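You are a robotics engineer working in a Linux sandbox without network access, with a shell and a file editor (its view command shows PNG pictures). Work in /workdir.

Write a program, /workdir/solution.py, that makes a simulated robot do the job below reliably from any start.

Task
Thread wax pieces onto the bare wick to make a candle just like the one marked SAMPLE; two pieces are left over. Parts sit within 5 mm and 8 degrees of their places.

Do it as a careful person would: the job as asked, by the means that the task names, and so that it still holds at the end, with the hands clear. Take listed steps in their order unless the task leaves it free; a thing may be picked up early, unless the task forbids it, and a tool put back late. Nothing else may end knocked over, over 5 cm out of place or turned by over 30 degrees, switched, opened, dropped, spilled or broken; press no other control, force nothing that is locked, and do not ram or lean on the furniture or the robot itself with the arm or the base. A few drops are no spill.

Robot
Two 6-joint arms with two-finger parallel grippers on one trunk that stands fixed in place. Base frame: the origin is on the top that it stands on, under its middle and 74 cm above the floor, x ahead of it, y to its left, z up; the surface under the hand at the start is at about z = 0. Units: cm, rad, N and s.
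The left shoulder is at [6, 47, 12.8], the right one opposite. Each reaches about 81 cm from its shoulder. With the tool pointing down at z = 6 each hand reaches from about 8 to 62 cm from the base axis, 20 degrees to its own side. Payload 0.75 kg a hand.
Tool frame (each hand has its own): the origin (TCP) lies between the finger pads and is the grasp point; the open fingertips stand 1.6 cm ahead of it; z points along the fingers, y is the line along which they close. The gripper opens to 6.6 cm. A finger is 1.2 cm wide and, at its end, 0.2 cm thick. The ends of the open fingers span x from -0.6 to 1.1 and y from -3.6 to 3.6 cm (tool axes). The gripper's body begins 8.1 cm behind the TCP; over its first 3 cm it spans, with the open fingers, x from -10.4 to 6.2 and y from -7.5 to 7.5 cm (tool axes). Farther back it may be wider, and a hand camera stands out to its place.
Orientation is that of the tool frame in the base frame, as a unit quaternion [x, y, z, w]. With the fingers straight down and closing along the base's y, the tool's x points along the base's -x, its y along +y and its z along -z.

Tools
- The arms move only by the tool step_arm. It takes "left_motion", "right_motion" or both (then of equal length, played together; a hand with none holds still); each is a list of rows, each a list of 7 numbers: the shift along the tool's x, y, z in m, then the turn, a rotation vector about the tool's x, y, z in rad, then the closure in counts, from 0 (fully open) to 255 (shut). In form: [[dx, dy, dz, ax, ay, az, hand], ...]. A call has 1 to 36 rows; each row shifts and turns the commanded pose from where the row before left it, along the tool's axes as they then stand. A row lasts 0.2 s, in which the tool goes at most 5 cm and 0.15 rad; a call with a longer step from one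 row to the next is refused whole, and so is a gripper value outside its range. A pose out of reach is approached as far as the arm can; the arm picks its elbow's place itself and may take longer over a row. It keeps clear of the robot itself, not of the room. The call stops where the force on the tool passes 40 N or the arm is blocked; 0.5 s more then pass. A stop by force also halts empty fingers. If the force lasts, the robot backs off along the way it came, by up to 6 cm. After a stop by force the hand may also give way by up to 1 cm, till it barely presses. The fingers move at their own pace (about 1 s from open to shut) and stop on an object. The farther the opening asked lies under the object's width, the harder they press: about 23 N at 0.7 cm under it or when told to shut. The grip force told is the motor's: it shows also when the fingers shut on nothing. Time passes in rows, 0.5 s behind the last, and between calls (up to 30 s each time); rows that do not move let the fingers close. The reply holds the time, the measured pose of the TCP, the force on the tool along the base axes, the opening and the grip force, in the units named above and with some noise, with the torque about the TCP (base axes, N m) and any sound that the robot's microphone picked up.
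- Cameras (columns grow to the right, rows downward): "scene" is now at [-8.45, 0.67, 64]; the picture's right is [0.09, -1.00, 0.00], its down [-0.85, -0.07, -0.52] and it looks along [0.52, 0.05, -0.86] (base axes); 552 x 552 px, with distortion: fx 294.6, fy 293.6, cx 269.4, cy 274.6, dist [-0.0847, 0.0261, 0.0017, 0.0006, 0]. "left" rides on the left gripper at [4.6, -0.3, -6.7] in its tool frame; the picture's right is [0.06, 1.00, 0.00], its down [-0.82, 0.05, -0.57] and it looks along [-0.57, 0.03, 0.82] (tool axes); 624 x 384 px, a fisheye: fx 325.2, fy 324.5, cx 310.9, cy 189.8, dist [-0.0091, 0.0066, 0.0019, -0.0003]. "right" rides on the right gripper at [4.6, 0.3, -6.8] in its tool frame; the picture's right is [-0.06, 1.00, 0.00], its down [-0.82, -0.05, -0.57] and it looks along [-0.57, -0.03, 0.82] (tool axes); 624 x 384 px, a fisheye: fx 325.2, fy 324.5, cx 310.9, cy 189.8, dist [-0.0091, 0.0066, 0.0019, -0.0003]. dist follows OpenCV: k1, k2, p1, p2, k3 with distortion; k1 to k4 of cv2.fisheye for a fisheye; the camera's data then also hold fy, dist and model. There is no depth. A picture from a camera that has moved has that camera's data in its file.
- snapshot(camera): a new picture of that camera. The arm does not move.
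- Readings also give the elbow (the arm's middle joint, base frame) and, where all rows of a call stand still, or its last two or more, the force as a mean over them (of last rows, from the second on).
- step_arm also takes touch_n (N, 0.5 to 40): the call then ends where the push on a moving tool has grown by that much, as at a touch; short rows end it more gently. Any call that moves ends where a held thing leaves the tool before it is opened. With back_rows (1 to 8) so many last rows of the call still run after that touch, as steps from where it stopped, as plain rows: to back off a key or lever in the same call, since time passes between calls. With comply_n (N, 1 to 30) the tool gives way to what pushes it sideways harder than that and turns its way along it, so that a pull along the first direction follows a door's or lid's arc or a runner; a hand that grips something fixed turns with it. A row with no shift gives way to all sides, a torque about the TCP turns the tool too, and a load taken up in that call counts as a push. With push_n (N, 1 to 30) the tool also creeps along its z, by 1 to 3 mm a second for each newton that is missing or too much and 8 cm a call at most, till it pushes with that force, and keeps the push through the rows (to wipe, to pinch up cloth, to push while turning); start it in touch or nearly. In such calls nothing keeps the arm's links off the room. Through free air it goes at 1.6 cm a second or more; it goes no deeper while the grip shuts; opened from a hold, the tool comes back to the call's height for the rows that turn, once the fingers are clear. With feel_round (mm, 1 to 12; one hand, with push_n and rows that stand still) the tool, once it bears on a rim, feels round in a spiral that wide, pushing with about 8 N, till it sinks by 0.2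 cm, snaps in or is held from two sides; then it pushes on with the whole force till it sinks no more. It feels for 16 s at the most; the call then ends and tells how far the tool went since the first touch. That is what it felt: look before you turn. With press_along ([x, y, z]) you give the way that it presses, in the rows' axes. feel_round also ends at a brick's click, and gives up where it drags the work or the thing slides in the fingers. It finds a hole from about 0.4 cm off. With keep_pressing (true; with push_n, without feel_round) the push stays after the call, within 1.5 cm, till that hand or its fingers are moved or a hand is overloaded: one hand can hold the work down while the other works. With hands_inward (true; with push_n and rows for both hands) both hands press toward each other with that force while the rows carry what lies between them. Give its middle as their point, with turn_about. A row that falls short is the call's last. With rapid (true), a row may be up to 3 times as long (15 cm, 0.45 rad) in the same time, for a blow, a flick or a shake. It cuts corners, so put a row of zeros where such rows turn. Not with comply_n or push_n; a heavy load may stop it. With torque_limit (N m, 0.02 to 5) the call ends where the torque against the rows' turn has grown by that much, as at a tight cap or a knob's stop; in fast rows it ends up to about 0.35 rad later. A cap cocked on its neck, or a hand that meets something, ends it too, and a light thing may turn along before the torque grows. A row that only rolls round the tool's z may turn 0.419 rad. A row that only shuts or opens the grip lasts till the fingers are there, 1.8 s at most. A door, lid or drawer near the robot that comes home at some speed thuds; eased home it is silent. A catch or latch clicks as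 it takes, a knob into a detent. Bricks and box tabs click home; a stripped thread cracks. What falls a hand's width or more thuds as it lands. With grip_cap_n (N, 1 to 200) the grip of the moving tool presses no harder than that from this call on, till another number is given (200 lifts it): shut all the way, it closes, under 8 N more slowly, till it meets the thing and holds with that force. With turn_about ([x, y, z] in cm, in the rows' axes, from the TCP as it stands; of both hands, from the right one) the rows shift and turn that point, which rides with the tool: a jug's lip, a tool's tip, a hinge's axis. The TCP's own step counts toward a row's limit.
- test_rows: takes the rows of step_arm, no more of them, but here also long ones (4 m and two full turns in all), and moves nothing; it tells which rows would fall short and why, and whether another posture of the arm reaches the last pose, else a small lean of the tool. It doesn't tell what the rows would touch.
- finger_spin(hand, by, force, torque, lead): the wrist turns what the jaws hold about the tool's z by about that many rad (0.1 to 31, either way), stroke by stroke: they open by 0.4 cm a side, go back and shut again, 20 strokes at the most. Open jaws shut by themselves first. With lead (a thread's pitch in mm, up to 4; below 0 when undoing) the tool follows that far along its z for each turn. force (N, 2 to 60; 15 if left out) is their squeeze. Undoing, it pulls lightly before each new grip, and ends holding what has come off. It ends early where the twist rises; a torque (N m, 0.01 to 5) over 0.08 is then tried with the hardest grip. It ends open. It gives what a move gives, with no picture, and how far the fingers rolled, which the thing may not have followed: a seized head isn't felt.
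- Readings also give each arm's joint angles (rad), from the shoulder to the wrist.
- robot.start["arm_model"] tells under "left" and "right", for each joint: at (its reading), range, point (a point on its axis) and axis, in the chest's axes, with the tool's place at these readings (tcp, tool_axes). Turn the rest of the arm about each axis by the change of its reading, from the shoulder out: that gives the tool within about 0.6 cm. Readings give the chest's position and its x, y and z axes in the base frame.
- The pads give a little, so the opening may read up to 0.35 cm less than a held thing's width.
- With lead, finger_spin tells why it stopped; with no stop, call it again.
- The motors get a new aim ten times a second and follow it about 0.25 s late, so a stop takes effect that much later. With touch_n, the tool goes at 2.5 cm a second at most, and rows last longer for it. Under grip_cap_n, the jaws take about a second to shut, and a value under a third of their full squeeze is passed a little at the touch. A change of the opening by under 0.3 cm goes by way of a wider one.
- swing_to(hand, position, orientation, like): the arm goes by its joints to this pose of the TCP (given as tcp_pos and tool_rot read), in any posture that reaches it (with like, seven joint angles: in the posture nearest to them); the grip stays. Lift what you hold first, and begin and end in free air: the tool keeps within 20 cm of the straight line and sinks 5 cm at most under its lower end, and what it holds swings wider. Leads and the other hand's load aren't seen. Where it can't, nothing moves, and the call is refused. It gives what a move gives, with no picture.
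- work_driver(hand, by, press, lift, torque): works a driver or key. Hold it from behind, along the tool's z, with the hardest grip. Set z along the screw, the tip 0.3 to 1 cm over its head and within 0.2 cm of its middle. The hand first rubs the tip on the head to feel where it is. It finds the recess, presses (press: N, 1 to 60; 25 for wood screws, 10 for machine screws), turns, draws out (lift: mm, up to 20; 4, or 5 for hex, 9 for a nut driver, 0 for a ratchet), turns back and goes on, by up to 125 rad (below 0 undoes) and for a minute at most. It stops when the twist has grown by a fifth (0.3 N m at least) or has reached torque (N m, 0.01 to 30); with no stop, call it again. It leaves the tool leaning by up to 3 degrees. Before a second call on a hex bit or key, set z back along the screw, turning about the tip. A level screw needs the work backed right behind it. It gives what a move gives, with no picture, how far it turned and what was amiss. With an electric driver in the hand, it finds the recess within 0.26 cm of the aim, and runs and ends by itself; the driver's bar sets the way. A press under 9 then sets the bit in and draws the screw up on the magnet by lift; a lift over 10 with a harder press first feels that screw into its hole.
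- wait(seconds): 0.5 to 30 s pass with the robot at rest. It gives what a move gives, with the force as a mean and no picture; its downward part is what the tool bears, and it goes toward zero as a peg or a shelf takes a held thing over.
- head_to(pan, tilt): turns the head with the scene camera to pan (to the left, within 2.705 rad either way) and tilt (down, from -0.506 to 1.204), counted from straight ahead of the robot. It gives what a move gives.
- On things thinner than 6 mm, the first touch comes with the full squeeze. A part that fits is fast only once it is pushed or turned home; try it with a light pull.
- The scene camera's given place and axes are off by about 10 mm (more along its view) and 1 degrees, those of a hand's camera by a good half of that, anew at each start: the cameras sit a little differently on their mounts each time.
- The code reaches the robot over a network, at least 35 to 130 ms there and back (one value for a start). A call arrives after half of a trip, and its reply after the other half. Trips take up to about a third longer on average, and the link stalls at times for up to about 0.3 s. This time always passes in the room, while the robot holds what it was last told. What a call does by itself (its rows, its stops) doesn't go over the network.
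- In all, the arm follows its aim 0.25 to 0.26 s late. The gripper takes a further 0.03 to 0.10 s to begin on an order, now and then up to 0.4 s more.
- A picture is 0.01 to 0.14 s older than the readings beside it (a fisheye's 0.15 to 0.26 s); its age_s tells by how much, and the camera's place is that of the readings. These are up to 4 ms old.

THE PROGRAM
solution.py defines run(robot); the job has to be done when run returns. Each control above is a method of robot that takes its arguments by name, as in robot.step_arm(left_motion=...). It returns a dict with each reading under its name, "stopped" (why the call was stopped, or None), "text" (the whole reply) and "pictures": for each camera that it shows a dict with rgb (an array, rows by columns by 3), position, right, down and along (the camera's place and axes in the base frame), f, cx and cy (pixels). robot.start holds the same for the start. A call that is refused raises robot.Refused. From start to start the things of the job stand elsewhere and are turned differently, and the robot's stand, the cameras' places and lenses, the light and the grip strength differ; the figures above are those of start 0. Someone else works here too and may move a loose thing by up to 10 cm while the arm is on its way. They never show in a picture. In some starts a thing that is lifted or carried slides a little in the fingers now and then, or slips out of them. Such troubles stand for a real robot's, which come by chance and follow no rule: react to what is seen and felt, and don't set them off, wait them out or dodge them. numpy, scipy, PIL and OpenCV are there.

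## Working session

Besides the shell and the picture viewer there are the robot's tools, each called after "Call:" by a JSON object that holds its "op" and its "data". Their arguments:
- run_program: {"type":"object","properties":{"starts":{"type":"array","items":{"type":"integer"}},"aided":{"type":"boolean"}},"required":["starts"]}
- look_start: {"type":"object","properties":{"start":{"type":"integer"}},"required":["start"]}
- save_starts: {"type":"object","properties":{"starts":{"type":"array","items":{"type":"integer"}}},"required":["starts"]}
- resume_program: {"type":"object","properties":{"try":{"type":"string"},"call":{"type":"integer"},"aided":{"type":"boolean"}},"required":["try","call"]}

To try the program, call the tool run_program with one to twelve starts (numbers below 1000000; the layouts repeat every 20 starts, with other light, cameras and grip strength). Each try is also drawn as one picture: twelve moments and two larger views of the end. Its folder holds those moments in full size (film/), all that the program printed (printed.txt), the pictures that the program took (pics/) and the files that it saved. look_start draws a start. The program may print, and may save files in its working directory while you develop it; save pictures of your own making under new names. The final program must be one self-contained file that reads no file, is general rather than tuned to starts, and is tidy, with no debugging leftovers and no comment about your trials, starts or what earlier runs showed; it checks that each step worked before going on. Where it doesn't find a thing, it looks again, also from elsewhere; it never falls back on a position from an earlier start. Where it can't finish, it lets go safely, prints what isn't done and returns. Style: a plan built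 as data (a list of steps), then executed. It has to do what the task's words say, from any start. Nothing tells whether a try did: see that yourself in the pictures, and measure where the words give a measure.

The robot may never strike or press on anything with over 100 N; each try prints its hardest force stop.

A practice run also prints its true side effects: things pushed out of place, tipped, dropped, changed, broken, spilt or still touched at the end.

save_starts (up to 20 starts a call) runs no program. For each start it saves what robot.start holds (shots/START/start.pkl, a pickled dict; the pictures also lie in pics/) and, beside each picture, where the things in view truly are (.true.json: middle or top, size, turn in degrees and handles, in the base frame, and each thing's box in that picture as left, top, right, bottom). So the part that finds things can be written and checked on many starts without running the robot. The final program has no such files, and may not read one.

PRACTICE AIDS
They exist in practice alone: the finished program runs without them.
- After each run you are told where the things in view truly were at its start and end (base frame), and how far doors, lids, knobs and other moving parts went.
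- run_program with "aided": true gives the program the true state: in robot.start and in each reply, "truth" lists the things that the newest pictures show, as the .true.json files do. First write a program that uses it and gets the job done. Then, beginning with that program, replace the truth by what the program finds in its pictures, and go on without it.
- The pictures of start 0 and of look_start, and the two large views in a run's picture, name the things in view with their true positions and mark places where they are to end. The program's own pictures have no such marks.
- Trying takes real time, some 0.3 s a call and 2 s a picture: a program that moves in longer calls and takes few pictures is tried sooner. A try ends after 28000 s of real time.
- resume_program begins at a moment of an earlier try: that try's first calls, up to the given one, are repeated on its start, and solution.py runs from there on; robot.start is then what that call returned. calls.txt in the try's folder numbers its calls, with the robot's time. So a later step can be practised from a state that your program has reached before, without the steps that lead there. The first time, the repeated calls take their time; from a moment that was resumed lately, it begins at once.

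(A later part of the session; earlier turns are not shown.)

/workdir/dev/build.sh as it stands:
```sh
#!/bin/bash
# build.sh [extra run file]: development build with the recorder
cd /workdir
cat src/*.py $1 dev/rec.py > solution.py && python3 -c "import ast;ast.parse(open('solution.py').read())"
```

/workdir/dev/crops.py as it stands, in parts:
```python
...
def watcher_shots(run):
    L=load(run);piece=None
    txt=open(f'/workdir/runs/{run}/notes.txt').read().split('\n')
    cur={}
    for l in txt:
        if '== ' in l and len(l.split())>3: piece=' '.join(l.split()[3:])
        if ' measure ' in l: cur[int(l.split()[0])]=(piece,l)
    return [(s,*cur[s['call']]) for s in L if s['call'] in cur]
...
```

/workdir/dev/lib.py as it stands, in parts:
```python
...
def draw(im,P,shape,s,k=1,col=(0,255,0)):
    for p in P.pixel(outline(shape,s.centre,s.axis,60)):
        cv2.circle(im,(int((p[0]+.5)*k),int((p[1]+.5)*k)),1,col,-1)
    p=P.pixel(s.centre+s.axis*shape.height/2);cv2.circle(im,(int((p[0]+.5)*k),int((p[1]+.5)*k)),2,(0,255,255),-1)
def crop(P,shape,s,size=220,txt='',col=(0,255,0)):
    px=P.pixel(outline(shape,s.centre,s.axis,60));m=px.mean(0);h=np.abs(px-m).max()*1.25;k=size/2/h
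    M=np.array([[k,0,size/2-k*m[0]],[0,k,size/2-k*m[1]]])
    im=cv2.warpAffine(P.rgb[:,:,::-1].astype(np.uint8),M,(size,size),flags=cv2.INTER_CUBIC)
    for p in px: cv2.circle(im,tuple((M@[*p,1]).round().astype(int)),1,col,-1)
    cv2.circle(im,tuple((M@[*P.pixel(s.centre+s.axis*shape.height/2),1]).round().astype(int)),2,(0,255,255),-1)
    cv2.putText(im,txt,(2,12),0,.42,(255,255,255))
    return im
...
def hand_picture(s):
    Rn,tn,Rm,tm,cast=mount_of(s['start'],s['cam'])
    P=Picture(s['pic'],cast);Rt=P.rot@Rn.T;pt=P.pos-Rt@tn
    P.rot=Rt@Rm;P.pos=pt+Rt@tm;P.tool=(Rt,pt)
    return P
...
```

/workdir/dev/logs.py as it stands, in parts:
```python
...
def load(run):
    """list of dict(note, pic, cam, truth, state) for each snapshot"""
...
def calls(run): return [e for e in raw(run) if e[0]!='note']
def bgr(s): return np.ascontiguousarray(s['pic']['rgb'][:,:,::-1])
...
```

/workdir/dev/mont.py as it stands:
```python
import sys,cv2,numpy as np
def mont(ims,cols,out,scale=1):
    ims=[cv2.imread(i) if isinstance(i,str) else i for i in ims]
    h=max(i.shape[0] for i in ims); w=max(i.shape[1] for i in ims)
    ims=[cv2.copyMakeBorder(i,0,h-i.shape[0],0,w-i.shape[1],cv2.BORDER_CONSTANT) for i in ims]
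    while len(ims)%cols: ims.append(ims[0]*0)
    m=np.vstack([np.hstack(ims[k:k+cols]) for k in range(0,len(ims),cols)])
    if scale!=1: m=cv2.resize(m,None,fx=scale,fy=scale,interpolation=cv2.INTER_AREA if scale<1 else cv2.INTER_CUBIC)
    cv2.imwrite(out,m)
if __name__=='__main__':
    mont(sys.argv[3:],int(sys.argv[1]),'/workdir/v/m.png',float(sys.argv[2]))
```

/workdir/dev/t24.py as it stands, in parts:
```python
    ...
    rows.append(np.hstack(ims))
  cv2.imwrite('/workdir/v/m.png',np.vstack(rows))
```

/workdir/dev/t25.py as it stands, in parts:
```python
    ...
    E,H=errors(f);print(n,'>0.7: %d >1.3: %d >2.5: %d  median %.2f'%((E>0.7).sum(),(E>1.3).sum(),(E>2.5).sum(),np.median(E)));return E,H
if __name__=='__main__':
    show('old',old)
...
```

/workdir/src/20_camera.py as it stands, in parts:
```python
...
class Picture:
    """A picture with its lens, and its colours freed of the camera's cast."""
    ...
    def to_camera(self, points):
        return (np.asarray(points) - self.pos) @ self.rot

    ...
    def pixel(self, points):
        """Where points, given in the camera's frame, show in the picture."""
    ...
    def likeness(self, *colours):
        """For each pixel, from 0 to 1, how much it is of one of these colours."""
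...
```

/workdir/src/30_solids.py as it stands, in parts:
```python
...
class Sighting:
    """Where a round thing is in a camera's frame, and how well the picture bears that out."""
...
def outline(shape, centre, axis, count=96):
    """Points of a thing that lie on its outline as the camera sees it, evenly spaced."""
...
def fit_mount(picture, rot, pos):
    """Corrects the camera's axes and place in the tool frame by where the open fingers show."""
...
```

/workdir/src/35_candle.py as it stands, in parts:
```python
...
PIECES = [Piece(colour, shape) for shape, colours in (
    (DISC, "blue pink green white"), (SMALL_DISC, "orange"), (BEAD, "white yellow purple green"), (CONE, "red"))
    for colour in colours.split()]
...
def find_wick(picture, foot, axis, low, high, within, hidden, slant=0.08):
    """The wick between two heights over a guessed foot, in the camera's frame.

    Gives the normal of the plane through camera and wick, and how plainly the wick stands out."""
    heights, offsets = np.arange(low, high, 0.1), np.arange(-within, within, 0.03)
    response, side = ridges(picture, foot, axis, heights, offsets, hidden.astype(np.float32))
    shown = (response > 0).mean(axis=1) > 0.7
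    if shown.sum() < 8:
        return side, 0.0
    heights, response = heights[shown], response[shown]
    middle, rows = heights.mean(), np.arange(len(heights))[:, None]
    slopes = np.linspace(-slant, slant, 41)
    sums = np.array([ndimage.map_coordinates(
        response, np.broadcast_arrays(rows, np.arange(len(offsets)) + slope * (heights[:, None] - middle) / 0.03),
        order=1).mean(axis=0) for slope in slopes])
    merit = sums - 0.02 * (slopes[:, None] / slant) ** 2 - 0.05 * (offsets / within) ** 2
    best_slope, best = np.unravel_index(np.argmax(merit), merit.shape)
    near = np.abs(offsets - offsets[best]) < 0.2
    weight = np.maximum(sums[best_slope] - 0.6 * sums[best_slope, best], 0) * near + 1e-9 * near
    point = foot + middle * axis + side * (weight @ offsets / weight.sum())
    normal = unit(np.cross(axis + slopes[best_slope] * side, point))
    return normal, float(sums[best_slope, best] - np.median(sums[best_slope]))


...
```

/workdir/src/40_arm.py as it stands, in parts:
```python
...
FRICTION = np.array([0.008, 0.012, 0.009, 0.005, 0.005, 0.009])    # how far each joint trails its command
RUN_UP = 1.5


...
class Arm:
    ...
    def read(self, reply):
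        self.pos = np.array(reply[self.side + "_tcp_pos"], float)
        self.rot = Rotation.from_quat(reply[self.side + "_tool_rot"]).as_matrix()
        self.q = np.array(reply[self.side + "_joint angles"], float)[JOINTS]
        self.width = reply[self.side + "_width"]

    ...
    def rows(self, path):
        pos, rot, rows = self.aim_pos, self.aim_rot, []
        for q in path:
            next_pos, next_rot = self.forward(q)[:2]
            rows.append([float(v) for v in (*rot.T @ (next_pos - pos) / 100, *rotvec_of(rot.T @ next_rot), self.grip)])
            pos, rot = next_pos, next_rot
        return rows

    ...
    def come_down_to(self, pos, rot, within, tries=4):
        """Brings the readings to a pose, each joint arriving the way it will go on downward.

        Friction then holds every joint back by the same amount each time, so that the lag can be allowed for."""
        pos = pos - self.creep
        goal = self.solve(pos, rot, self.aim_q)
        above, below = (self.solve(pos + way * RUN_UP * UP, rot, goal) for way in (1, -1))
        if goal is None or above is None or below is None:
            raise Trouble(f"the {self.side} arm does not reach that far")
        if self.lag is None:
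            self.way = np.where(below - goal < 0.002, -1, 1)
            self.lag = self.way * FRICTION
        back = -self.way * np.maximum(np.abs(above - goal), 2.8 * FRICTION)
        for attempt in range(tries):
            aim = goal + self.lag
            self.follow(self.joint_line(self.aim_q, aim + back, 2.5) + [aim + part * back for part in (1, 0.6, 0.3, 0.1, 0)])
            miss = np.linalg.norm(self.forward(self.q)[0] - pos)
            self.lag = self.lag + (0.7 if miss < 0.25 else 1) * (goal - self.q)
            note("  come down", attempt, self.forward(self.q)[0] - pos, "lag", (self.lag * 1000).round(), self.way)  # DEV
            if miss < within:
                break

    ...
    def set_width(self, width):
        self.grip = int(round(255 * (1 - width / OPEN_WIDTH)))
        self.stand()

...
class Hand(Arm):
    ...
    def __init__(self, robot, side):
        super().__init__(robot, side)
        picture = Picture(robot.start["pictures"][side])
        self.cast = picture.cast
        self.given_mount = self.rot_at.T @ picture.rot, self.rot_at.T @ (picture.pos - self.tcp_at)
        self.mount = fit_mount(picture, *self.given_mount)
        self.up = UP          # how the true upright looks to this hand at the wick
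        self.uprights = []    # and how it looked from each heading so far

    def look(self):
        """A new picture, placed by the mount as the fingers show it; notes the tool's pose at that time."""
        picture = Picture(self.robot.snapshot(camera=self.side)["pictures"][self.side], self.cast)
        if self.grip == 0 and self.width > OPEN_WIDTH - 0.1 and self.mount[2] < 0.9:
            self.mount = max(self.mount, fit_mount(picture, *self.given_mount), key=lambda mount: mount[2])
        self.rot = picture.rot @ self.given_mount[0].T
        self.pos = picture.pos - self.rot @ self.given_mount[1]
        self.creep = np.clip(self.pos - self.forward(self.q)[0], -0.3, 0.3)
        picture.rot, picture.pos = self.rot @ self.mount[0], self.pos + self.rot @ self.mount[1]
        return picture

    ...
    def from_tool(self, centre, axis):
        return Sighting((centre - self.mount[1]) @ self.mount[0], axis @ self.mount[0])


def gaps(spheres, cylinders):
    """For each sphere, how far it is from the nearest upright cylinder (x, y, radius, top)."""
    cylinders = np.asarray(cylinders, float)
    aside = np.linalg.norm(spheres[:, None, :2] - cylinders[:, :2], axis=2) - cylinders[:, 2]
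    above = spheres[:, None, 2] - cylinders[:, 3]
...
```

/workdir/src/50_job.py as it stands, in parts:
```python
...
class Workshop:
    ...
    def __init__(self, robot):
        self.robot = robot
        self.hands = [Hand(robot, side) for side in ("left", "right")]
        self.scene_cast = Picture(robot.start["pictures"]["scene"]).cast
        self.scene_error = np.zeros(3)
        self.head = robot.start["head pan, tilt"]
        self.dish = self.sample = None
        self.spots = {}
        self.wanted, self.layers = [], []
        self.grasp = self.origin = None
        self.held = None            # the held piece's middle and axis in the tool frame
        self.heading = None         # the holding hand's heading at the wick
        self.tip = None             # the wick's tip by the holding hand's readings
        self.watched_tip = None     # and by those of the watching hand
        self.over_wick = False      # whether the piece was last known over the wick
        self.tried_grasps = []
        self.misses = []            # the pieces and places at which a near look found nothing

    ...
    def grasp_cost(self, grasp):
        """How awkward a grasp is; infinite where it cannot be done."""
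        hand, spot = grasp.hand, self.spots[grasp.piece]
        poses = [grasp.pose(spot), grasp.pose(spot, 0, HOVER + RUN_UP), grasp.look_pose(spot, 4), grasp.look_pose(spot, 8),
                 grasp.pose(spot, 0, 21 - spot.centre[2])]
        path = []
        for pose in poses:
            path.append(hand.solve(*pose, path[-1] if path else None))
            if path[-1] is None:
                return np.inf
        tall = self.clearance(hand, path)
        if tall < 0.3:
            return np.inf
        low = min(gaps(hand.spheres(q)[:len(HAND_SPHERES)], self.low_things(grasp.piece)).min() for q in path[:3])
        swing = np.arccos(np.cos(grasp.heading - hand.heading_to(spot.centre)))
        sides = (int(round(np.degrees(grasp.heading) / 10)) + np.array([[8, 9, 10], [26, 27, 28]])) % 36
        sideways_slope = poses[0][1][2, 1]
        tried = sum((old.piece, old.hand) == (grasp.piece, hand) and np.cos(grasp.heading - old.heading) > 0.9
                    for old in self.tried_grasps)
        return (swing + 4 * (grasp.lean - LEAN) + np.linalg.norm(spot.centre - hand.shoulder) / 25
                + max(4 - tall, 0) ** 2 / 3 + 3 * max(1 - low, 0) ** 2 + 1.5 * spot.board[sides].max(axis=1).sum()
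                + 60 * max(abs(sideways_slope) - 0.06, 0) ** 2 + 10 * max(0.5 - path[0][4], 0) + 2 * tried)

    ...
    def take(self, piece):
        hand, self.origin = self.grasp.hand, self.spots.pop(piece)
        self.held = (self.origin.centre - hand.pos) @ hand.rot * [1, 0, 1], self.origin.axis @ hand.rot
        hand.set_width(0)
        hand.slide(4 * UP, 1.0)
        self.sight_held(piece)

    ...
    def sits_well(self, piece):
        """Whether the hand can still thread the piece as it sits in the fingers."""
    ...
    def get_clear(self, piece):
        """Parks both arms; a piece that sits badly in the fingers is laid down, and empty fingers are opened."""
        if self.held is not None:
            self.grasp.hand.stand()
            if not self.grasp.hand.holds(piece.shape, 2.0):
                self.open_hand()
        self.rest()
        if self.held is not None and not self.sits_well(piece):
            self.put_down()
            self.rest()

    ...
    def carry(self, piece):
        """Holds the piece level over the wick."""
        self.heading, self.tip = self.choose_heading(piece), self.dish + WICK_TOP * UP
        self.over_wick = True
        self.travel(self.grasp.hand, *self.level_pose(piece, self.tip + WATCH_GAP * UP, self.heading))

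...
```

```bash
cd /workdir/dev; grep -h -B1 -A1 "  piece" ../runs/016_start3/notes.txt | sed -n 10,40p; cat > pieces.py <<'E'
from logs import *; from lib import *
import re
def nums(t): return [float(x) for x in re.findall(r'-?\d+\.?\d*(?:e-?\d+)?',t)]
def near_looks(run):
    L={s['call']:s for s in load(run)};out=[];piece=None
    for l in open(f'/workdir/runs/{run}/notes.txt').read().split('\n'):
        if '== ' in l and len(l.split())>3: piece=' '.join(l.split()[3:])
        if re.match(r'\s*\d+\s+piece ',l):
            v=nums(l);s=L[int(v[0])]
            out.append((s,[p for p in PIECES if str(p)==piece][0],v[1:4],np.array(v[4:7]),np.array(v[7:10])))
    return out
if __name__=='__main__':
    ims=[]
    for a in sys.argv[1:]:
        run,cs=a.split(':');W={x[0]['call']:x for x in near_looks(run)}
        for c in cs.split(','):
            s,p,sc,ce,ax=W[int(c)];P=hand_picture(s);S=Sighting(P.to_camera(ce),ax@P.rot)
            im=bgr(s);draw(im,P,p.shape,S);cv2.putText(im,f'{run[4:]} {c} {sc}',(3,375),0,.5,(0,0,255),2);ims.append(im)
            ims.append(cv2.cvtColor((P.likeness(p.colour)*255).astype(np.uint8),cv2.COLOR_GRAY2BGR))
    mont(ims,4,'/workdir/v/m.png',0.62)
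E
python3 pieces.py 016_start3:62,76 016_start15:65; python3 - <<'E'
from pieces import *
import os
for d in sorted(glob.glob('/workdir/runs/01[136]_*')):
    if not os.path.exists(d+'/log.00'): continue
    run=d.split('/')[-1]
    try: N=near_looks(run)
    except Exception as e: print(run,'x',type(e));continue
    print(run,len(N),[(x[0]['call'],str(x[1])[:8],x[2]) for x in N if x[2][0]*x[2][1]<0.6 or x[2][2]<0.3])
E
```

```text
  60   travel left [40.09  3.81 10.39] gap 6.36 1
  62   piece 0.56 1.00 1.00 [45.17 -2.8  -1.11] [ 0.17 -0.02  0.99]
  62 TROUBLE reach_for the white bead is not where it was
--
  65   travel left [43.21  5.15 10.39] gap 11.22 1
  67   piece 0.78 0.89 1.00 [43.99 -1.97  0.4 ] [ 0.   -0.06  1.  ]
  67   grasp choice left cost 3.68 swing -30.00 lean 37.00
  68   travel left [42.69  7.51  9.59] gap 11.22 1
  70   piece 0.76 0.83 1.00 [43.82 -2.27  0.42] [-0.   -0.05  1.  ]
  72   piece 0.70 0.82 1.00 [44.12 -2.29  0.55] [ 0.02 -0.05  1.  ]
  73   come down 0 [-0.09  0.51 -1.85] lag [ -3. -12.  -3.   1.  -0.  -4.] [-1  1  1  1 -1 -1]
  74   come down 1 [-0.03  0.1   0.01] lag [ -3. -10.  -5.   5.  -2.  -1.] [-1  1  1  1 -1 -1]
  76   piece 0.56 0.91 0.00 [44.3  -2.34  0.45] [ 0.07 -0.64  0.76]
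  76   miss -1.08 -0.14 0.16
--
  80   travel right [41.39 -7.3  10.39] gap 2.04 1
  82   piece 0.98 0.98 1.00 [44.06 -2.2   1.12] [0.01 0.02 1.  ]
  82   grasp choice right cost 3.79 swing 15.46 lean 28.00
  85   piece 0.97 0.98 1.00 [44.01 -2.18  1.13] [0.01 0.03 1.  ]
  86   come down 0 [-0.34 -0.42 -1.74] lag [ -7.  -7. -12.  -1.   7.  -2.] [-1  1  1  1 -1 -1]
  87   come down 1 [ 0.12 -0.02  0.02] lag [ -5. -10.  -5.   1.   1.  -3.] [-1  1  1  1 -1 -1]
  89   piece 0.94 0.99 1.00 [43.91 -2.16  1.14] [0.01 0.03 1.  ]
  89   miss -0.05 -0.19 0.05
--
 118   travel left [43.19 24.25 10.49] gap 18.18 1
 120   piece 0.99 0.93 1.00 [47.89 18.6   0.04] [ 0.01 -0.02  1.  ]
 120   grasp choice left cost 1.49 swing -14.55 lean 28.00
 123   piece 0.97 0.96 1.00 [48.13 18.62  0.2 ] [ 0.01 -0.03  1.  ]
 124   come down 0 [-0.38  0.52 -1.3 ] lag [-3. -4. -8.  1.  1. -2.] [-1  1  1  1 -1 -1]
 125   come down 1 [ 0.03 -0.1   0.01] lag [-4. -6. -3.  3. -3. -3.] [-1  1  1  1 -1 -1]
 127   piece 0.62 0.97 1.00 [48.3  18.6   0.31] [ 0.02 -0.05  1.  ]
013_start11 0 []
013_start13 0 []
013_start14 0 []
013_start15 0 []
013_start17 0 []
013_start19 0 []
013_start6 0 []
013_start7 0 []
013_start8 0 []
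013_start9 0 []
016_start15 26 [(65, 'white be', [0.38, 0.95, 0.0]), (258, 'orange s', [0.71, 0.71, 1.0])]
016_start16 25 [(137, 'yellow b', [0.6, 0.69, 1.0])]
016_start19 24 []
016_start3 29 [(62, 'white be', [0.56, 1.0, 1.0]), (72, 'white be', [0.7, 0.82, 1.0]), (76, 'white be', [0.56, 0.91, 0.0]), (162, 'yellow b', [0.8, 0.66, 1.0])]
016_start7 15 [(190, 'green di', [0.61, 0.97, 1.0])]
016_start8 27 [(139, 'yellow b', [0.88, 0.94, 0.0]), (142, 'yellow b', [0.95, 0.93, 0.0]), (144, 'yellow b', [0.9, 0.94, 0.0]), (148, 'yellow b', [0.83, 0.94, 0.0]), (185, 'green di', [0.0, 0.0, 1.0]), (290, 'orange s', [0.75, 0.53, 1.0])]
```

View /workdir/v/m.png

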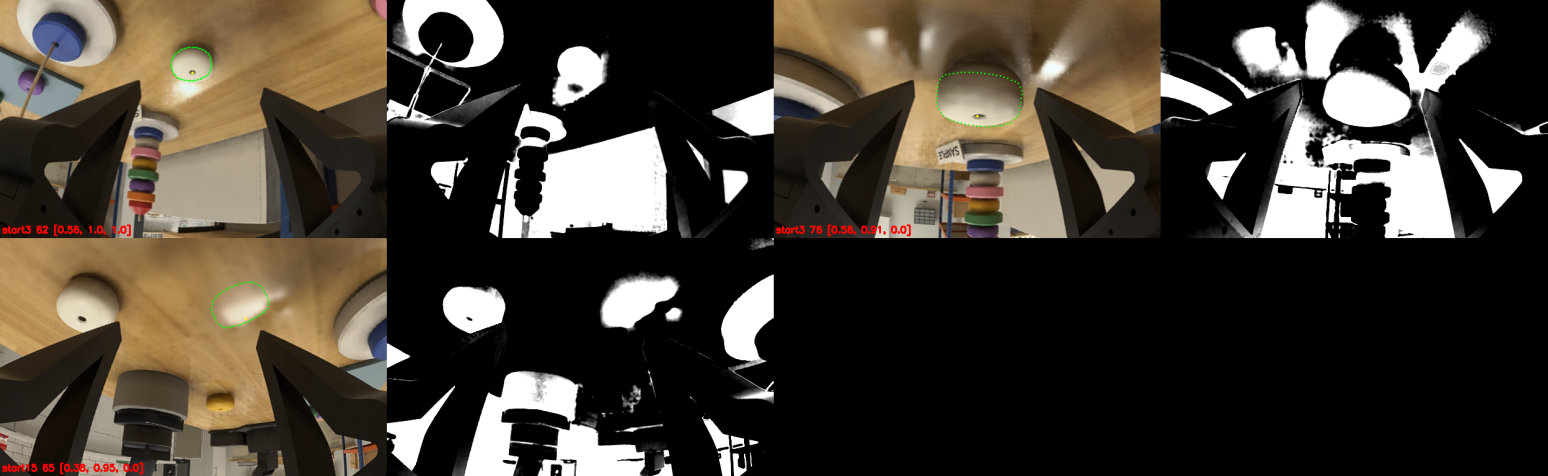

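```bash
cd /workdir/dev; cat > t31.py <<'E'
from pieces import *
ims=[]
for a in sys.argv[1:]:
    run,cs=a.split(':');W={x[0]['call']:x for x in near_looks(run)}
    for c in cs.split(','):
        s,p,sc,ce,ax=W[int(c)];P=hand_picture(s);S=Sighting(P.to_camera(ce),ax@P.rot)
        ims.append(crop(P,p.shape,S,330,f'{run[4:]} {c} {sc}'))
mont(ims,4,'/workdir/v/m.png',1)
E
python3 t31.py 016_start3:62,67,72,76,162 016_start8:139,144,290 016_start16:137 016_start15:258 016_start7:190 016_start3:127; head -60 ../runs/013_start9/notes.txt | tail -25
```

```text
  17 post left 24.00 [29.79 -0.92  1.25]
  17   travel left [16.5   6.03 29.  ] gap 11.68 1
  19 post left 36.00 [29.79 -0.92  1.25]
  19   travel left [15.34  3.11 29.  ] gap 10.21 1
  21 post left 48.00 [29.79 -0.92  1.25]
  21   travel left [32. 42. 28.] gap 10.21 1
  22   travel right [ 22.9  -14.25  29.  ] gap 17.39 1
  24 post right 0.00 [29.79 -0.92  1.25]
  24   travel right [15.28 -4.72 29.  ] gap 10.72 1
  26 post right -48.00 [29.79 -0.92  1.25]
  26   travel right [16.39 -7.65 29.  ] gap 10.72 1
  28 post right -36.00 [29.79 -0.92  1.25]
  28   travel right [ 18.08 -10.29  29.  ] gap 11.93 1
  30 post right -24.00 [29.79 -0.92  1.25]
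  30   travel right [ 20.28 -12.52  29.  ] gap 14.15 1
  32 post right -12.00 [29.79 -0.92  1.25]
  32   travel right [ 25.83 -15.39  29.  ] gap 17.03 1
  34 post right 12.00 [29.79 -0.92  1.25]
  34   travel right [ 28.92 -15.89  29.  ] gap 17.30 1
  36 post right 24.00 [29.79 -0.92  1.25]
  36   travel right [ 32.05 -15.75  29.  ] gap 17.31 1
  38 post right 36.00 [29.79 -0.92  1.25]
  38   travel right [ 35.09 -14.95  29.  ] gap 16.20 1
  40 post right 48.00 [29.79 -0.92  1.25]
  40   travel right [ 32. -42.  28.] gap 16.02 1
```

View /workdir/v/m.png

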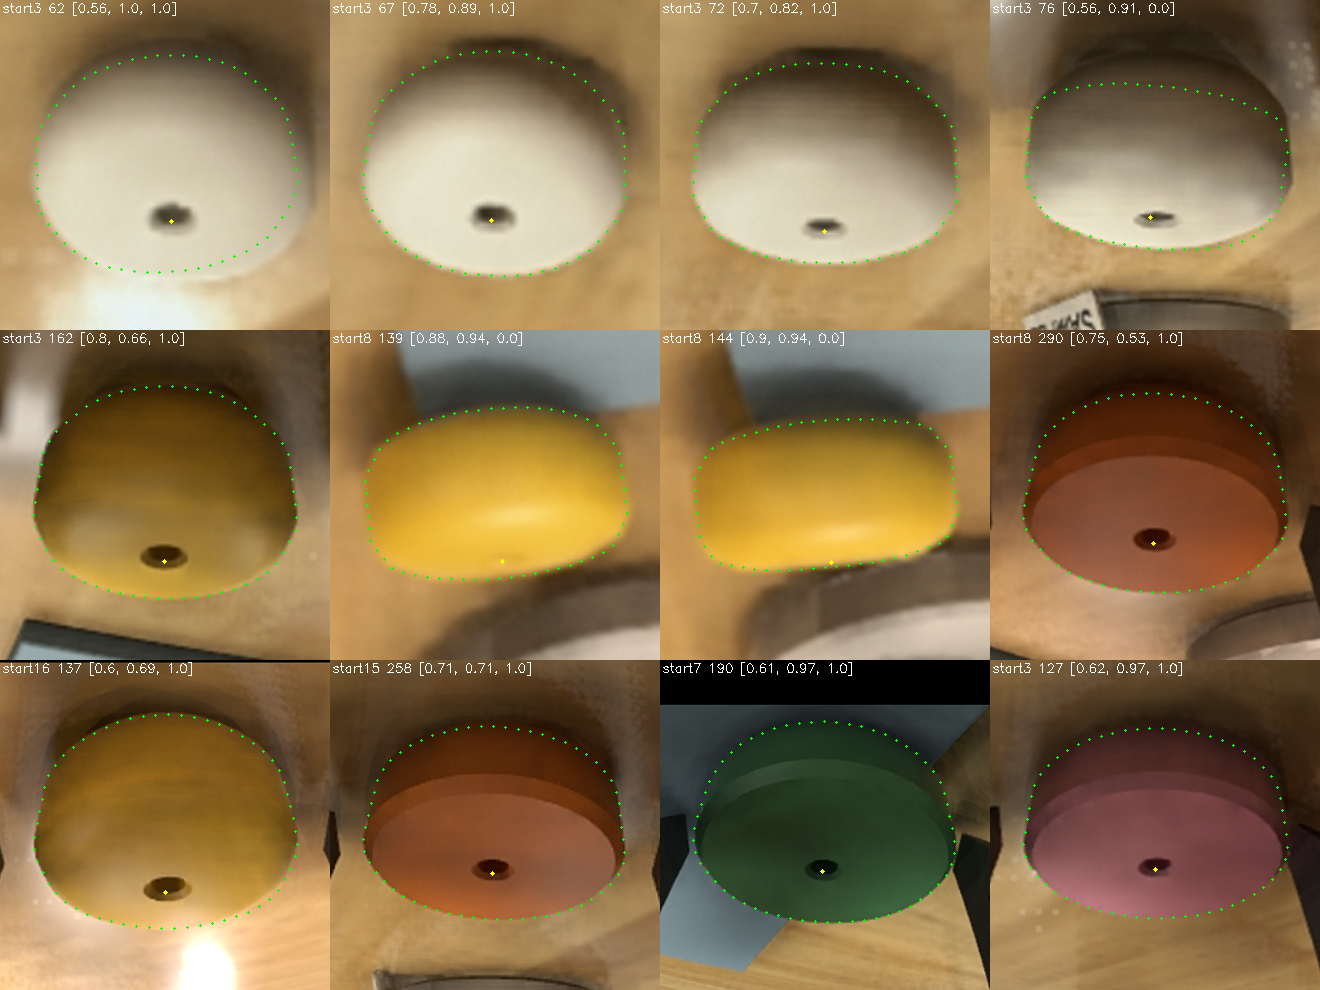

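```bash
cd /workdir/dev; cat > t32.py <<'E'
from pieces import *
for run in ['016_start%d'%k for k in (3,7,8,15,16,19)]:
    C=calls(run);T=open(f'/workdir/runs/{run}/notes.txt').read().split('\n');step='';last=None;rows=[]
    for l in T:
        if '== ' in l:
            if last: rows.append(last);last=None
            step=l.split()[2]
        if 'come down' in l:
            v=nums(l);c=int(v[0]);n,kw,r=C[c];side='left' if 'left_motion' in kw else 'right'
            first=last[5] if last else np.array(v[2:5])
            pos=np.array(r[side+'_tcp_pos']);reach=np.hypot(pos[0]-6,abs(pos[1])-47)
            last=(step,side,reach,np.array(v[5:11]),np.array(v[11:17]),first)
    print(run)
    for step,side,reach,lag,way,first in sorted(rows,key=lambda r:(r[1],r[0])): print('  ',step[:5],side[0],'%3.0f'%reach,(lag-way*FRICTION*1000).round().astype(int),way.astype(int),first)
E
python3 t32.py
```

```text
016_start3
   reach l  59 [  5 -22 -14   0   3   8] [-1  1  1  1 -1 -1] [-0.09  0.51 -1.85]
   reach l  51 [  4 -18 -12  -2   2   6] [-1  1  1  1 -1 -1] [-0.38  0.52 -1.3 ]
   reach l  42 [  8 -23 -14   6   4   2] [-1  1  1 -1 -1 -1] [ 0.32  0.56 -1.66]
   reach l  25 [  1 -17 -12  -4   8   8] [-1  1  1  1 -1 -1] [-0.1   0.45 -0.64]
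   reach l  45 [  6 -17 -15   1   3   8] [-1  1  1  1 -1 -1] [ 0.2   0.73 -1.12]
   reach l  16 [  7 -14 -10  -1   3   7] [-1  1  1  1 -1 -1] [-0.02  0.37 -0.34]
   threa l  48 [  5 -24 -16   1   1   6] [-1 -1  1 -1 -1 -1] [ 0.28  0.23 -2.  ]
   threa l  49 [  6 -24 -16   3   4   5] [-1 -1  1 -1 -1 -1] [ 0.2  0.1 -1.9]
   threa l  49 [  5 -21 -19   7   3   5] [-1 -1  1 -1 -1 -1] [ 0.19  0.25 -2.04]
   threa l  49 [  5 -24 -10   2  -3  10] [-1 -1  1 -1 -1 -1] [ 0.15  0.19 -1.88]
   threa l  48 [  5 -20 -16   2   0   5] [-1 -1  1 -1 -1 -1] [ 0.24  0.28 -1.86]
   reach r  23 [  5 -14  -9   1   8  -2] [-1  1  1 -1 -1  1] [ 0.15 -0.4  -0.45]
   reach r  59 [  3 -22 -14  -4   6   6] [-1  1  1  1 -1 -1] [-0.34 -0.42 -1.74]
   reach r  36 [ -1 -16 -12   4   1  -9] [-1  1  1 -1 -1  1] [-0.28 -0.48 -0.89]
   threa r  48 [  5 -15 -17   2   3   4] [-1  1  1 -1 -1 -1] [ 0.2  -0.26 -1.36]
   threa r  48 [  2 -16 -20   4   8   1] [-1  1  1 -1 -1 -1] [ 0.04 -0.16 -1.49]
   threa r  48 [  0 -19 -17   7   9  -1] [-1  1  1 -1 -1 -1] [ 0.01 -0.09 -1.56]
016_start7
   reach l  22 [  9  -9 -14   3   8  -3] [-1  1  1 -1 -1  1] [ 0.35  0.48 -0.48]
   reach l  34 [  4 -21   1   4  -3   0] [-1  1  1  1 -1 -1] [-0.12  0.18 -0.64]
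   reach l  22 [ 10 -10  -4   0  -1   5] [-1  1  1 -1 -1  1] [ 0.03  0.38 -0.3 ]
   threa l  49 [  8 -22  -7   4   1  -3] [-1  1  1 -1 -1  1] [ 0.39  0.16 -1.34]
   threa l  48 [  9 -21  -5   2  -1   7] [-1  1  1 -1 -1 -1] [ 0.47  0.24 -1.02]
   threa l  49 [  9 -20  -3   5  -2   2] [-1  1  1 -1 -1 -1] [ 0.31  0.07 -1.31]
   threa l  49 [  7 -23  -3   4  -3   3] [-1  1  1 -1 -1 -1] [ 0.33  0.05 -1.3 ]
   threa l  49 [ 10 -27   2   1  -8  10] [-1  1  1 -1 -1 -1] [ 0.49  0.16 -1.31]
   threa l  49 [ 11 -24  -1   0  -3   6] [-1  1  1 -1 -1 -1] [ 0.52  0.28 -1.24]
   threa l  49 [ 12 -19  -6  -1  -1  11] [-1  1  1 -1 -1 -1] [ 0.56  0.32 -1.15]
   threa l  49 [ 13 -21  -3   4  -3  14] [-1 -1  1 -1 -1 -1] [ 0.49  0.14 -1.31]
   threa l  49 [ 10 -21  -6   4  -4   6] [-1 -1  1 -1 -1 -1] [ 0.53  0.23 -1.15]
   reach r  42 [  4 -20  -8  -5   3   8] [-1  1  1  1 -1 -1] [ 0.05 -0.54 -0.96]
   reach r  44 [  3 -19 -10   1   2  -3] [-1  1  1 -1 -1  1] [-0.14 -0.5  -1.1 ]
   threa r  49 [  2 -20 -12   3   0   4] [-1 -1  1 -1 -1 -1] [ 0.2  -0.13 -1.61]
   threa r  49 [  5 -24  -7   3  -2   7] [-1 -1  1 -1 -1 -1] [ 0.38 -0.1  -1.59]
016_start8
   reach l  32 [  5 -15  -9   0  -2  10] [-1  1  1  1 -1 -1] [-0.15  0.43 -0.71]
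   reach l  18 [  0 -14  -7   0   6   7] [-1  1  1  1 -1 -1] [-0.07  0.31 -0.36]
   reach l  19 [  0 -11 -11  -1   4   5] [-1  1  1  1 -1 -1] [-0.29  0.32 -0.41]
   reach l  20 [ -1 -14 -11   2   9  -5] [-1  1  1 -1 -1  1] [-0.4   0.15 -0.49]
   reach l  43 [  0 -18 -10   0   4  -7] [-1  1  1 -1 -1  1] [-0.11  0.51 -1.11]
   reach l  50 [ -1 -20 -11  -5   3  12] [-1  1  1  1 -1 -1] [-0.43  0.29 -1.39]
   threa l  48 [  4 -19 -14   0   2  11] [-1  1  1 -1 -1 -1] [ 0.15  0.19 -1.3 ]
   threa l  48 [  1 -19 -14   6   4   5] [-1  1  1 -1 -1 -1] [ 0.14  0.15 -1.39]
   threa l  48 [  3 -16 -16  -1   3  11] [-1  1  1 -1 -1 -1] [ 0.03  0.15 -1.25]
   threa l  48 [  1 -20 -16   2   1   9] [-1  1  1 -1 -1 -1] [ 0.13  0.13 -1.51]
   threa l  48 [  1 -20 -12   2   1  10] [-1  1  1 -1 -1 -1] [-0.04  0.06 -1.48]
   threa l  48 [  1 -20 -13   3   2  -5] [-1  1  1 -1 -1  1] [ 0.06  0.14 -1.38]
   reach r  50 [  4 -16 -18  -6   6  12] [-1  1  1  1 -1 -1] [-0.26 -0.52 -1.32]
   reach r  29 [ 10 -10 -10  -8   6  14] [-1  1  1 -1 -1  1] [-0.14 -0.45 -0.64]
   threa r  48 [  2 -17 -18  -5   3  -2] [-1  1  1 -1 -1  1] [-0.05 -0.07 -1.58]
   threa r  48 [  6 -22 -13  -3  -4   2] [-1 -1  1 -1 -1  1] [ 0.18 -0.26 -1.81]
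016_start15
   reach l  33 [  3 -14 -11  -1   3   0] [-1  1  1 -1 -1  1] [ 0.18  0.46 -0.72]
   reach l  31 [ -3 -14  -8   4   3  -2] [-1  1  1  1 -1 -1] [-0.44 -0.05 -0.64]
   reach l  16 [ -3 -12  -9  -1   4   5] [-1  1  1  1 -1 -1] [-0.36 -0.04 -0.3 ]
   reach l  55 [  0 -21  -9  -5  -1   7] [-1  1  1  1 -1 -1] [-0.34  0.36 -1.39]
   reach l  48 [  2 -17 -11   0   1   8] [-1  1  1  1 -1 -1] [-0.39  0.23 -1.2 ]
   threa l  49 [  3 -20 -10  -1   0   1] [-1  1  1 -1 -1  1] [ 0.08  0.09 -1.39]
   threa l  49 [  0 -19 -11   4   0  -5] [-1  1  1 -1 -1  1] [ 0.01  0.04 -1.41]
   threa l  49 [  0 -19 -12  -4  -1   3] [-1  1  1 -1 -1  1] [-0.04  0.12 -1.31]
   threa l  49 [  2 -15 -15  -2   2   1] [-1  1  1 -1 -1  1] [ 0.06  0.11 -1.26]
   threa l  49 [  2 -15 -17  -1   4  -1] [-1  1  1 -1 -1  1] [-0.    0.18 -1.47]
   reach r  41 [  3 -17 -10  -3   1   7] [-1  1  1  1 -1 -1] [-0.37 -0.29 -0.93]
   reach r  38 [  2 -17  -5  -2  -1   3] [-1  1  1  1 -1 -1] [-0.01 -0.32 -0.76]
   reach r  22 [  1 -11  -5  -1   2   2] [-1  1  1 -1 -1  1] [-0.14 -0.25 -0.38]
   threa r  49 [  2 -20 -11   1  -1   6] [-1 -1  1 -1 -1 -1] [ 0.16 -0.13 -1.47]
   threa r  49 [  2 -25  -1   0  -5   5] [-1 -1  1 -1 -1 -1] [ 0.08  0.04 -1.43]
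   threa r  50 [ -2 -27   3   6 -11   4] [-1 -1  1 -1 -1 -1] [ 0.12 -0.01 -1.48]
016_start16
   reach l  42 [  3 -18 -12   0   3   3] [-1  1  1  1 -1 -1] [-0.09  0.44 -0.96]
   reach l  15 [  5 -15  -5   2   4   7] [-1  1  1  1 -1 -1] [-0.1   0.29 -0.31]
   reach l  59 [  1 -31   2   1   0   3] [-1  1  1  1 -1 -1] [-0.02  0.24 -1.67]
   reach l  37 [  0 -23  -8  -3   7  10] [-1  1  1  1 -1 -1] [-0.26  0.1  -1.06]
   threa l  54 [  3 -20 -14   1   2   4] [-1  1  1  1 -1 -1] [ 0.09  0.08 -1.59]
   threa l  54 [  4 -22 -10  -9   1  13] [-1  1  1  1 -1 -1] [ 0.03  0.02 -1.68]
   threa l  53 [  4 -20 -16  -6   5   9] [-1  1  1  1 -1 -1] [ 0.04  0.07 -1.51]
   threa l  54 [  3 -23 -14  -4   6   8] [-1  1  1  1 -1 -1] [ 0.06  0.07 -1.74]
   reach r  50 [  4 -20 -12   1   0   8] [-1  1  1 -1 -1 -1] [-0.19 -0.58 -1.44]
   reach r  48 [  4 -21  -4  -2   0   9] [-1  1  1  1 -1 -1] [ 0.04 -0.34 -1.16]
   reach r  27 [ -3 -15  -8   3   2  -8] [-1  1  1 -1 -1  1] [-0.38 -0.14 -0.64]
   reach r  35 [  5 -22  -9  10  11 -12] [-1  1  1 -1 -1  1] [ 0.21 -0.25 -0.86]
   threa r  54 [  6 -19 -13   3   0   7] [-1 -1  1 -1 -1 -1] [ 0.31 -0.28 -1.56]
   threa r  54 [  4 -31   0   4  -9   3] [-1 -1  1 -1 -1 -1] [ 0.34 -0.14 -1.8 ]
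   threa r  54 [  1 -29   0   4  -7   5] [-1 -1  1 -1 -1 -1] [ 0.14  0.01 -1.72]
   threa r  54 [  1 -25 -10   8   2   2] [-1  1  1 -1 -1 -1] [ 0.2  -0.06 -1.75]
016_start19
   reach l  18 [  7 -12  -8   1  10   0] [-1  1  1 -1 -1  1] [ 0.31  0.23 -0.39]
   reach l  51 [  3 -21  -7  -2   0   0] [-1  1  1  1 -1 -1] [-0.18  0.37 -1.28]
   reach l  56 [  6 -26  -3   5   0  -6] [-1  1  1 -1 -1  1] [ 0.02  0.49 -1.71]
   reach l  37 [  7 -22  -6  -9   2  12] [-1  1  1  1 -1 -1] [ 0.06  0.43 -0.93]
   threa l  48 [  6 -20 -10   2   1  -5] [-1  1  1 -1 -1  1] [ 0.29  0.18 -1.36]
   threa l  48 [  7 -23  -5  -2  -1   2] [-1  1  1 -1 -1  1] [ 0.3   0.06 -1.33]
   threa l  48 [  9 -23  -7   0   1  -3] [-1  1  1 -1 -1  1] [ 0.4   0.19 -1.59]
   threa l  48 [ 10 -23  -6   0   0   1] [-1  1  1 -1 -1  1] [ 0.48  0.11 -1.32]
   reach r  20 [  4 -15  -7   2   5  -6] [-1  1  1 -1 -1  1] [-0.09 -0.34 -0.38]
   reach r  32 [  2 -13  -9   3   1   0] [-1  1  1 -1 -1  1] [-0.1  -0.43 -0.58]
   reach r  45 [  3 -18 -10  -5   4   8] [-1  1  1  1 -1 -1] [-0.32 -0.26 -1.1 ]
   reach r  40 [ -1 -17  -8   3   4  -1] [-1  1  1  1 -1 -1] [ 0.01 -0.41 -0.84]
   threa r  49 [  5 -21 -11   1   0   8] [-1  1  1 -1 -1 -1] [ 0.2  -0.07 -1.49]
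   threa r  49 [ -1 -23  -9   5  -2   4] [-1  1  1 -1 -1 -1] [ 0.02 -0.07 -1.35]
   threa r  48 [  1 -21  -8   9  -1   1] [-1  1  1 -1 -1 -1] [ 0.27 -0.1  -1.44]
   threa r  48 [  4 -21 -10   0   0  10] [-1  1  1 -1 -1 -1] [ 0.23 -0.13 -1.43]
```

```bash
cd /workdir; rm -rf src_old3; cp -r src src_old3; python3 - <<'E'
import re
def sub(f,a,b):
    s=open(f).read();assert s.count(a)==1,(f,a,s.count(a));open(f,'w').write(s.replace(a,b))
sub('src/40_arm.py',"RUN_UP = 1.5\n","SAG = np.array([0.003, -0.019, -0.010, 0.0, 0.002, 0.0])           # and what the arm's weight asks for on top\nRUN_UP = 1.5\n")
sub('src/40_arm.py',"self.lag = self.way * FRICTION\n","self.lag = self.way * FRICTION + SAG\n")
sub('src/40_arm.py',"""        picture = Picture(robot.start["pictures"][side])
        self.cast = picture.cast
        self.given_mount = self.rot_at.T @ picture.rot, self.rot_at.T @ (picture.pos - self.tcp_at)
        self.mount = fit_mount(picture, *self.given_mount)
""","""        self.first_picture = picture = Picture(robot.start["pictures"][side])
        self.given_mount = self.rot_at.T @ picture.rot, self.rot_at.T @ (picture.pos - self.tcp_at)
        self.mount = fit_mount(picture, *self.given_mount)
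""")
sub('src/40_arm.py',"""["pictures"][self.side], self.cast)""","""["pictures"][self.side], self.first_picture.cast)""")
sub('src/40_arm.py',"""        return Sighting((centre - self.mount[1]) @ self.mount[0], axis @ self.mount[0])
""","""        return Sighting((centre - self.mount[1]) @ self.mount[0], axis @ self.mount[0])

    def view_past(self, shape, centre, axis):
        \"\"\"How many rows of the picture a piece, held so in the tool frame, leaves free for the wick.\"\"\"
        held = self.from_tool(centre, axis)
        return self.first_picture.pixel(outline(shape, held.centre, held.axis, 24))[:, 1].min()
""")
sub('src/35_candle.py',"if shown.sum() < 8:","if shown.sum() < 5:")
sub('src/50_job.py',"""        sideways_slope = poses[0][1][2, 1]
""","""        pos, rot = poses[0]
        view = hand.view_past(grasp.piece.shape, (spot.centre - pos) @ rot, spot.axis @ rot)
""")
sub('src/50_job.py',"""                + 60 * max(abs(sideways_slope) - 0.06, 0) ** 2 + 10 * max(0.5 - path[0][4], 0) + 2 * tried)""",
"""                + 60 * max(abs(rot[2, 1]) - 0.06, 0) ** 2 + 10 * max(0.5 - path[0][4], 0) + max(40 - view, 0) / 8 + 2 * tried)""")
sub('src/50_job.py',"""        self.heading = None         # the holding""","""        self.carries = 0            # how often it has been taken to the wick in this hold
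        self.heading = None         # the holding""")
sub('src/50_job.py',"""        hand.set_width(0)
""","""        self.carries = 0
        hand.set_width(0)
""")
sub('src/50_job.py',"""        if self.held is not None and not self.sits_well(piece):""","""        if self.held is not None and (not self.sits_well(piece) or self.carries >= 2):""")
sub('src/50_job.py',"""        self.over_wick = True
""","""        self.over_wick, self.carries = True, self.carries + 1
""")
E
dev/build.sh; grep -n "\.cast" src/*.py
```

```text
src/20_camera.py:44:        self.cast = self.table_cast(smooth) if cast is None else cast
src/20_camera.py:45:        self.chroma = log_chroma(smooth) - np.float32(self.cast)
src/40_arm.py:213:        picture = Picture(self.robot.snapshot(camera=self.side)["pictures"][self.side], self.first_picture.cast)
src/50_job.py:71:        self.scene_cast = Picture(robot.start["pictures"]["scene"]).cast
```

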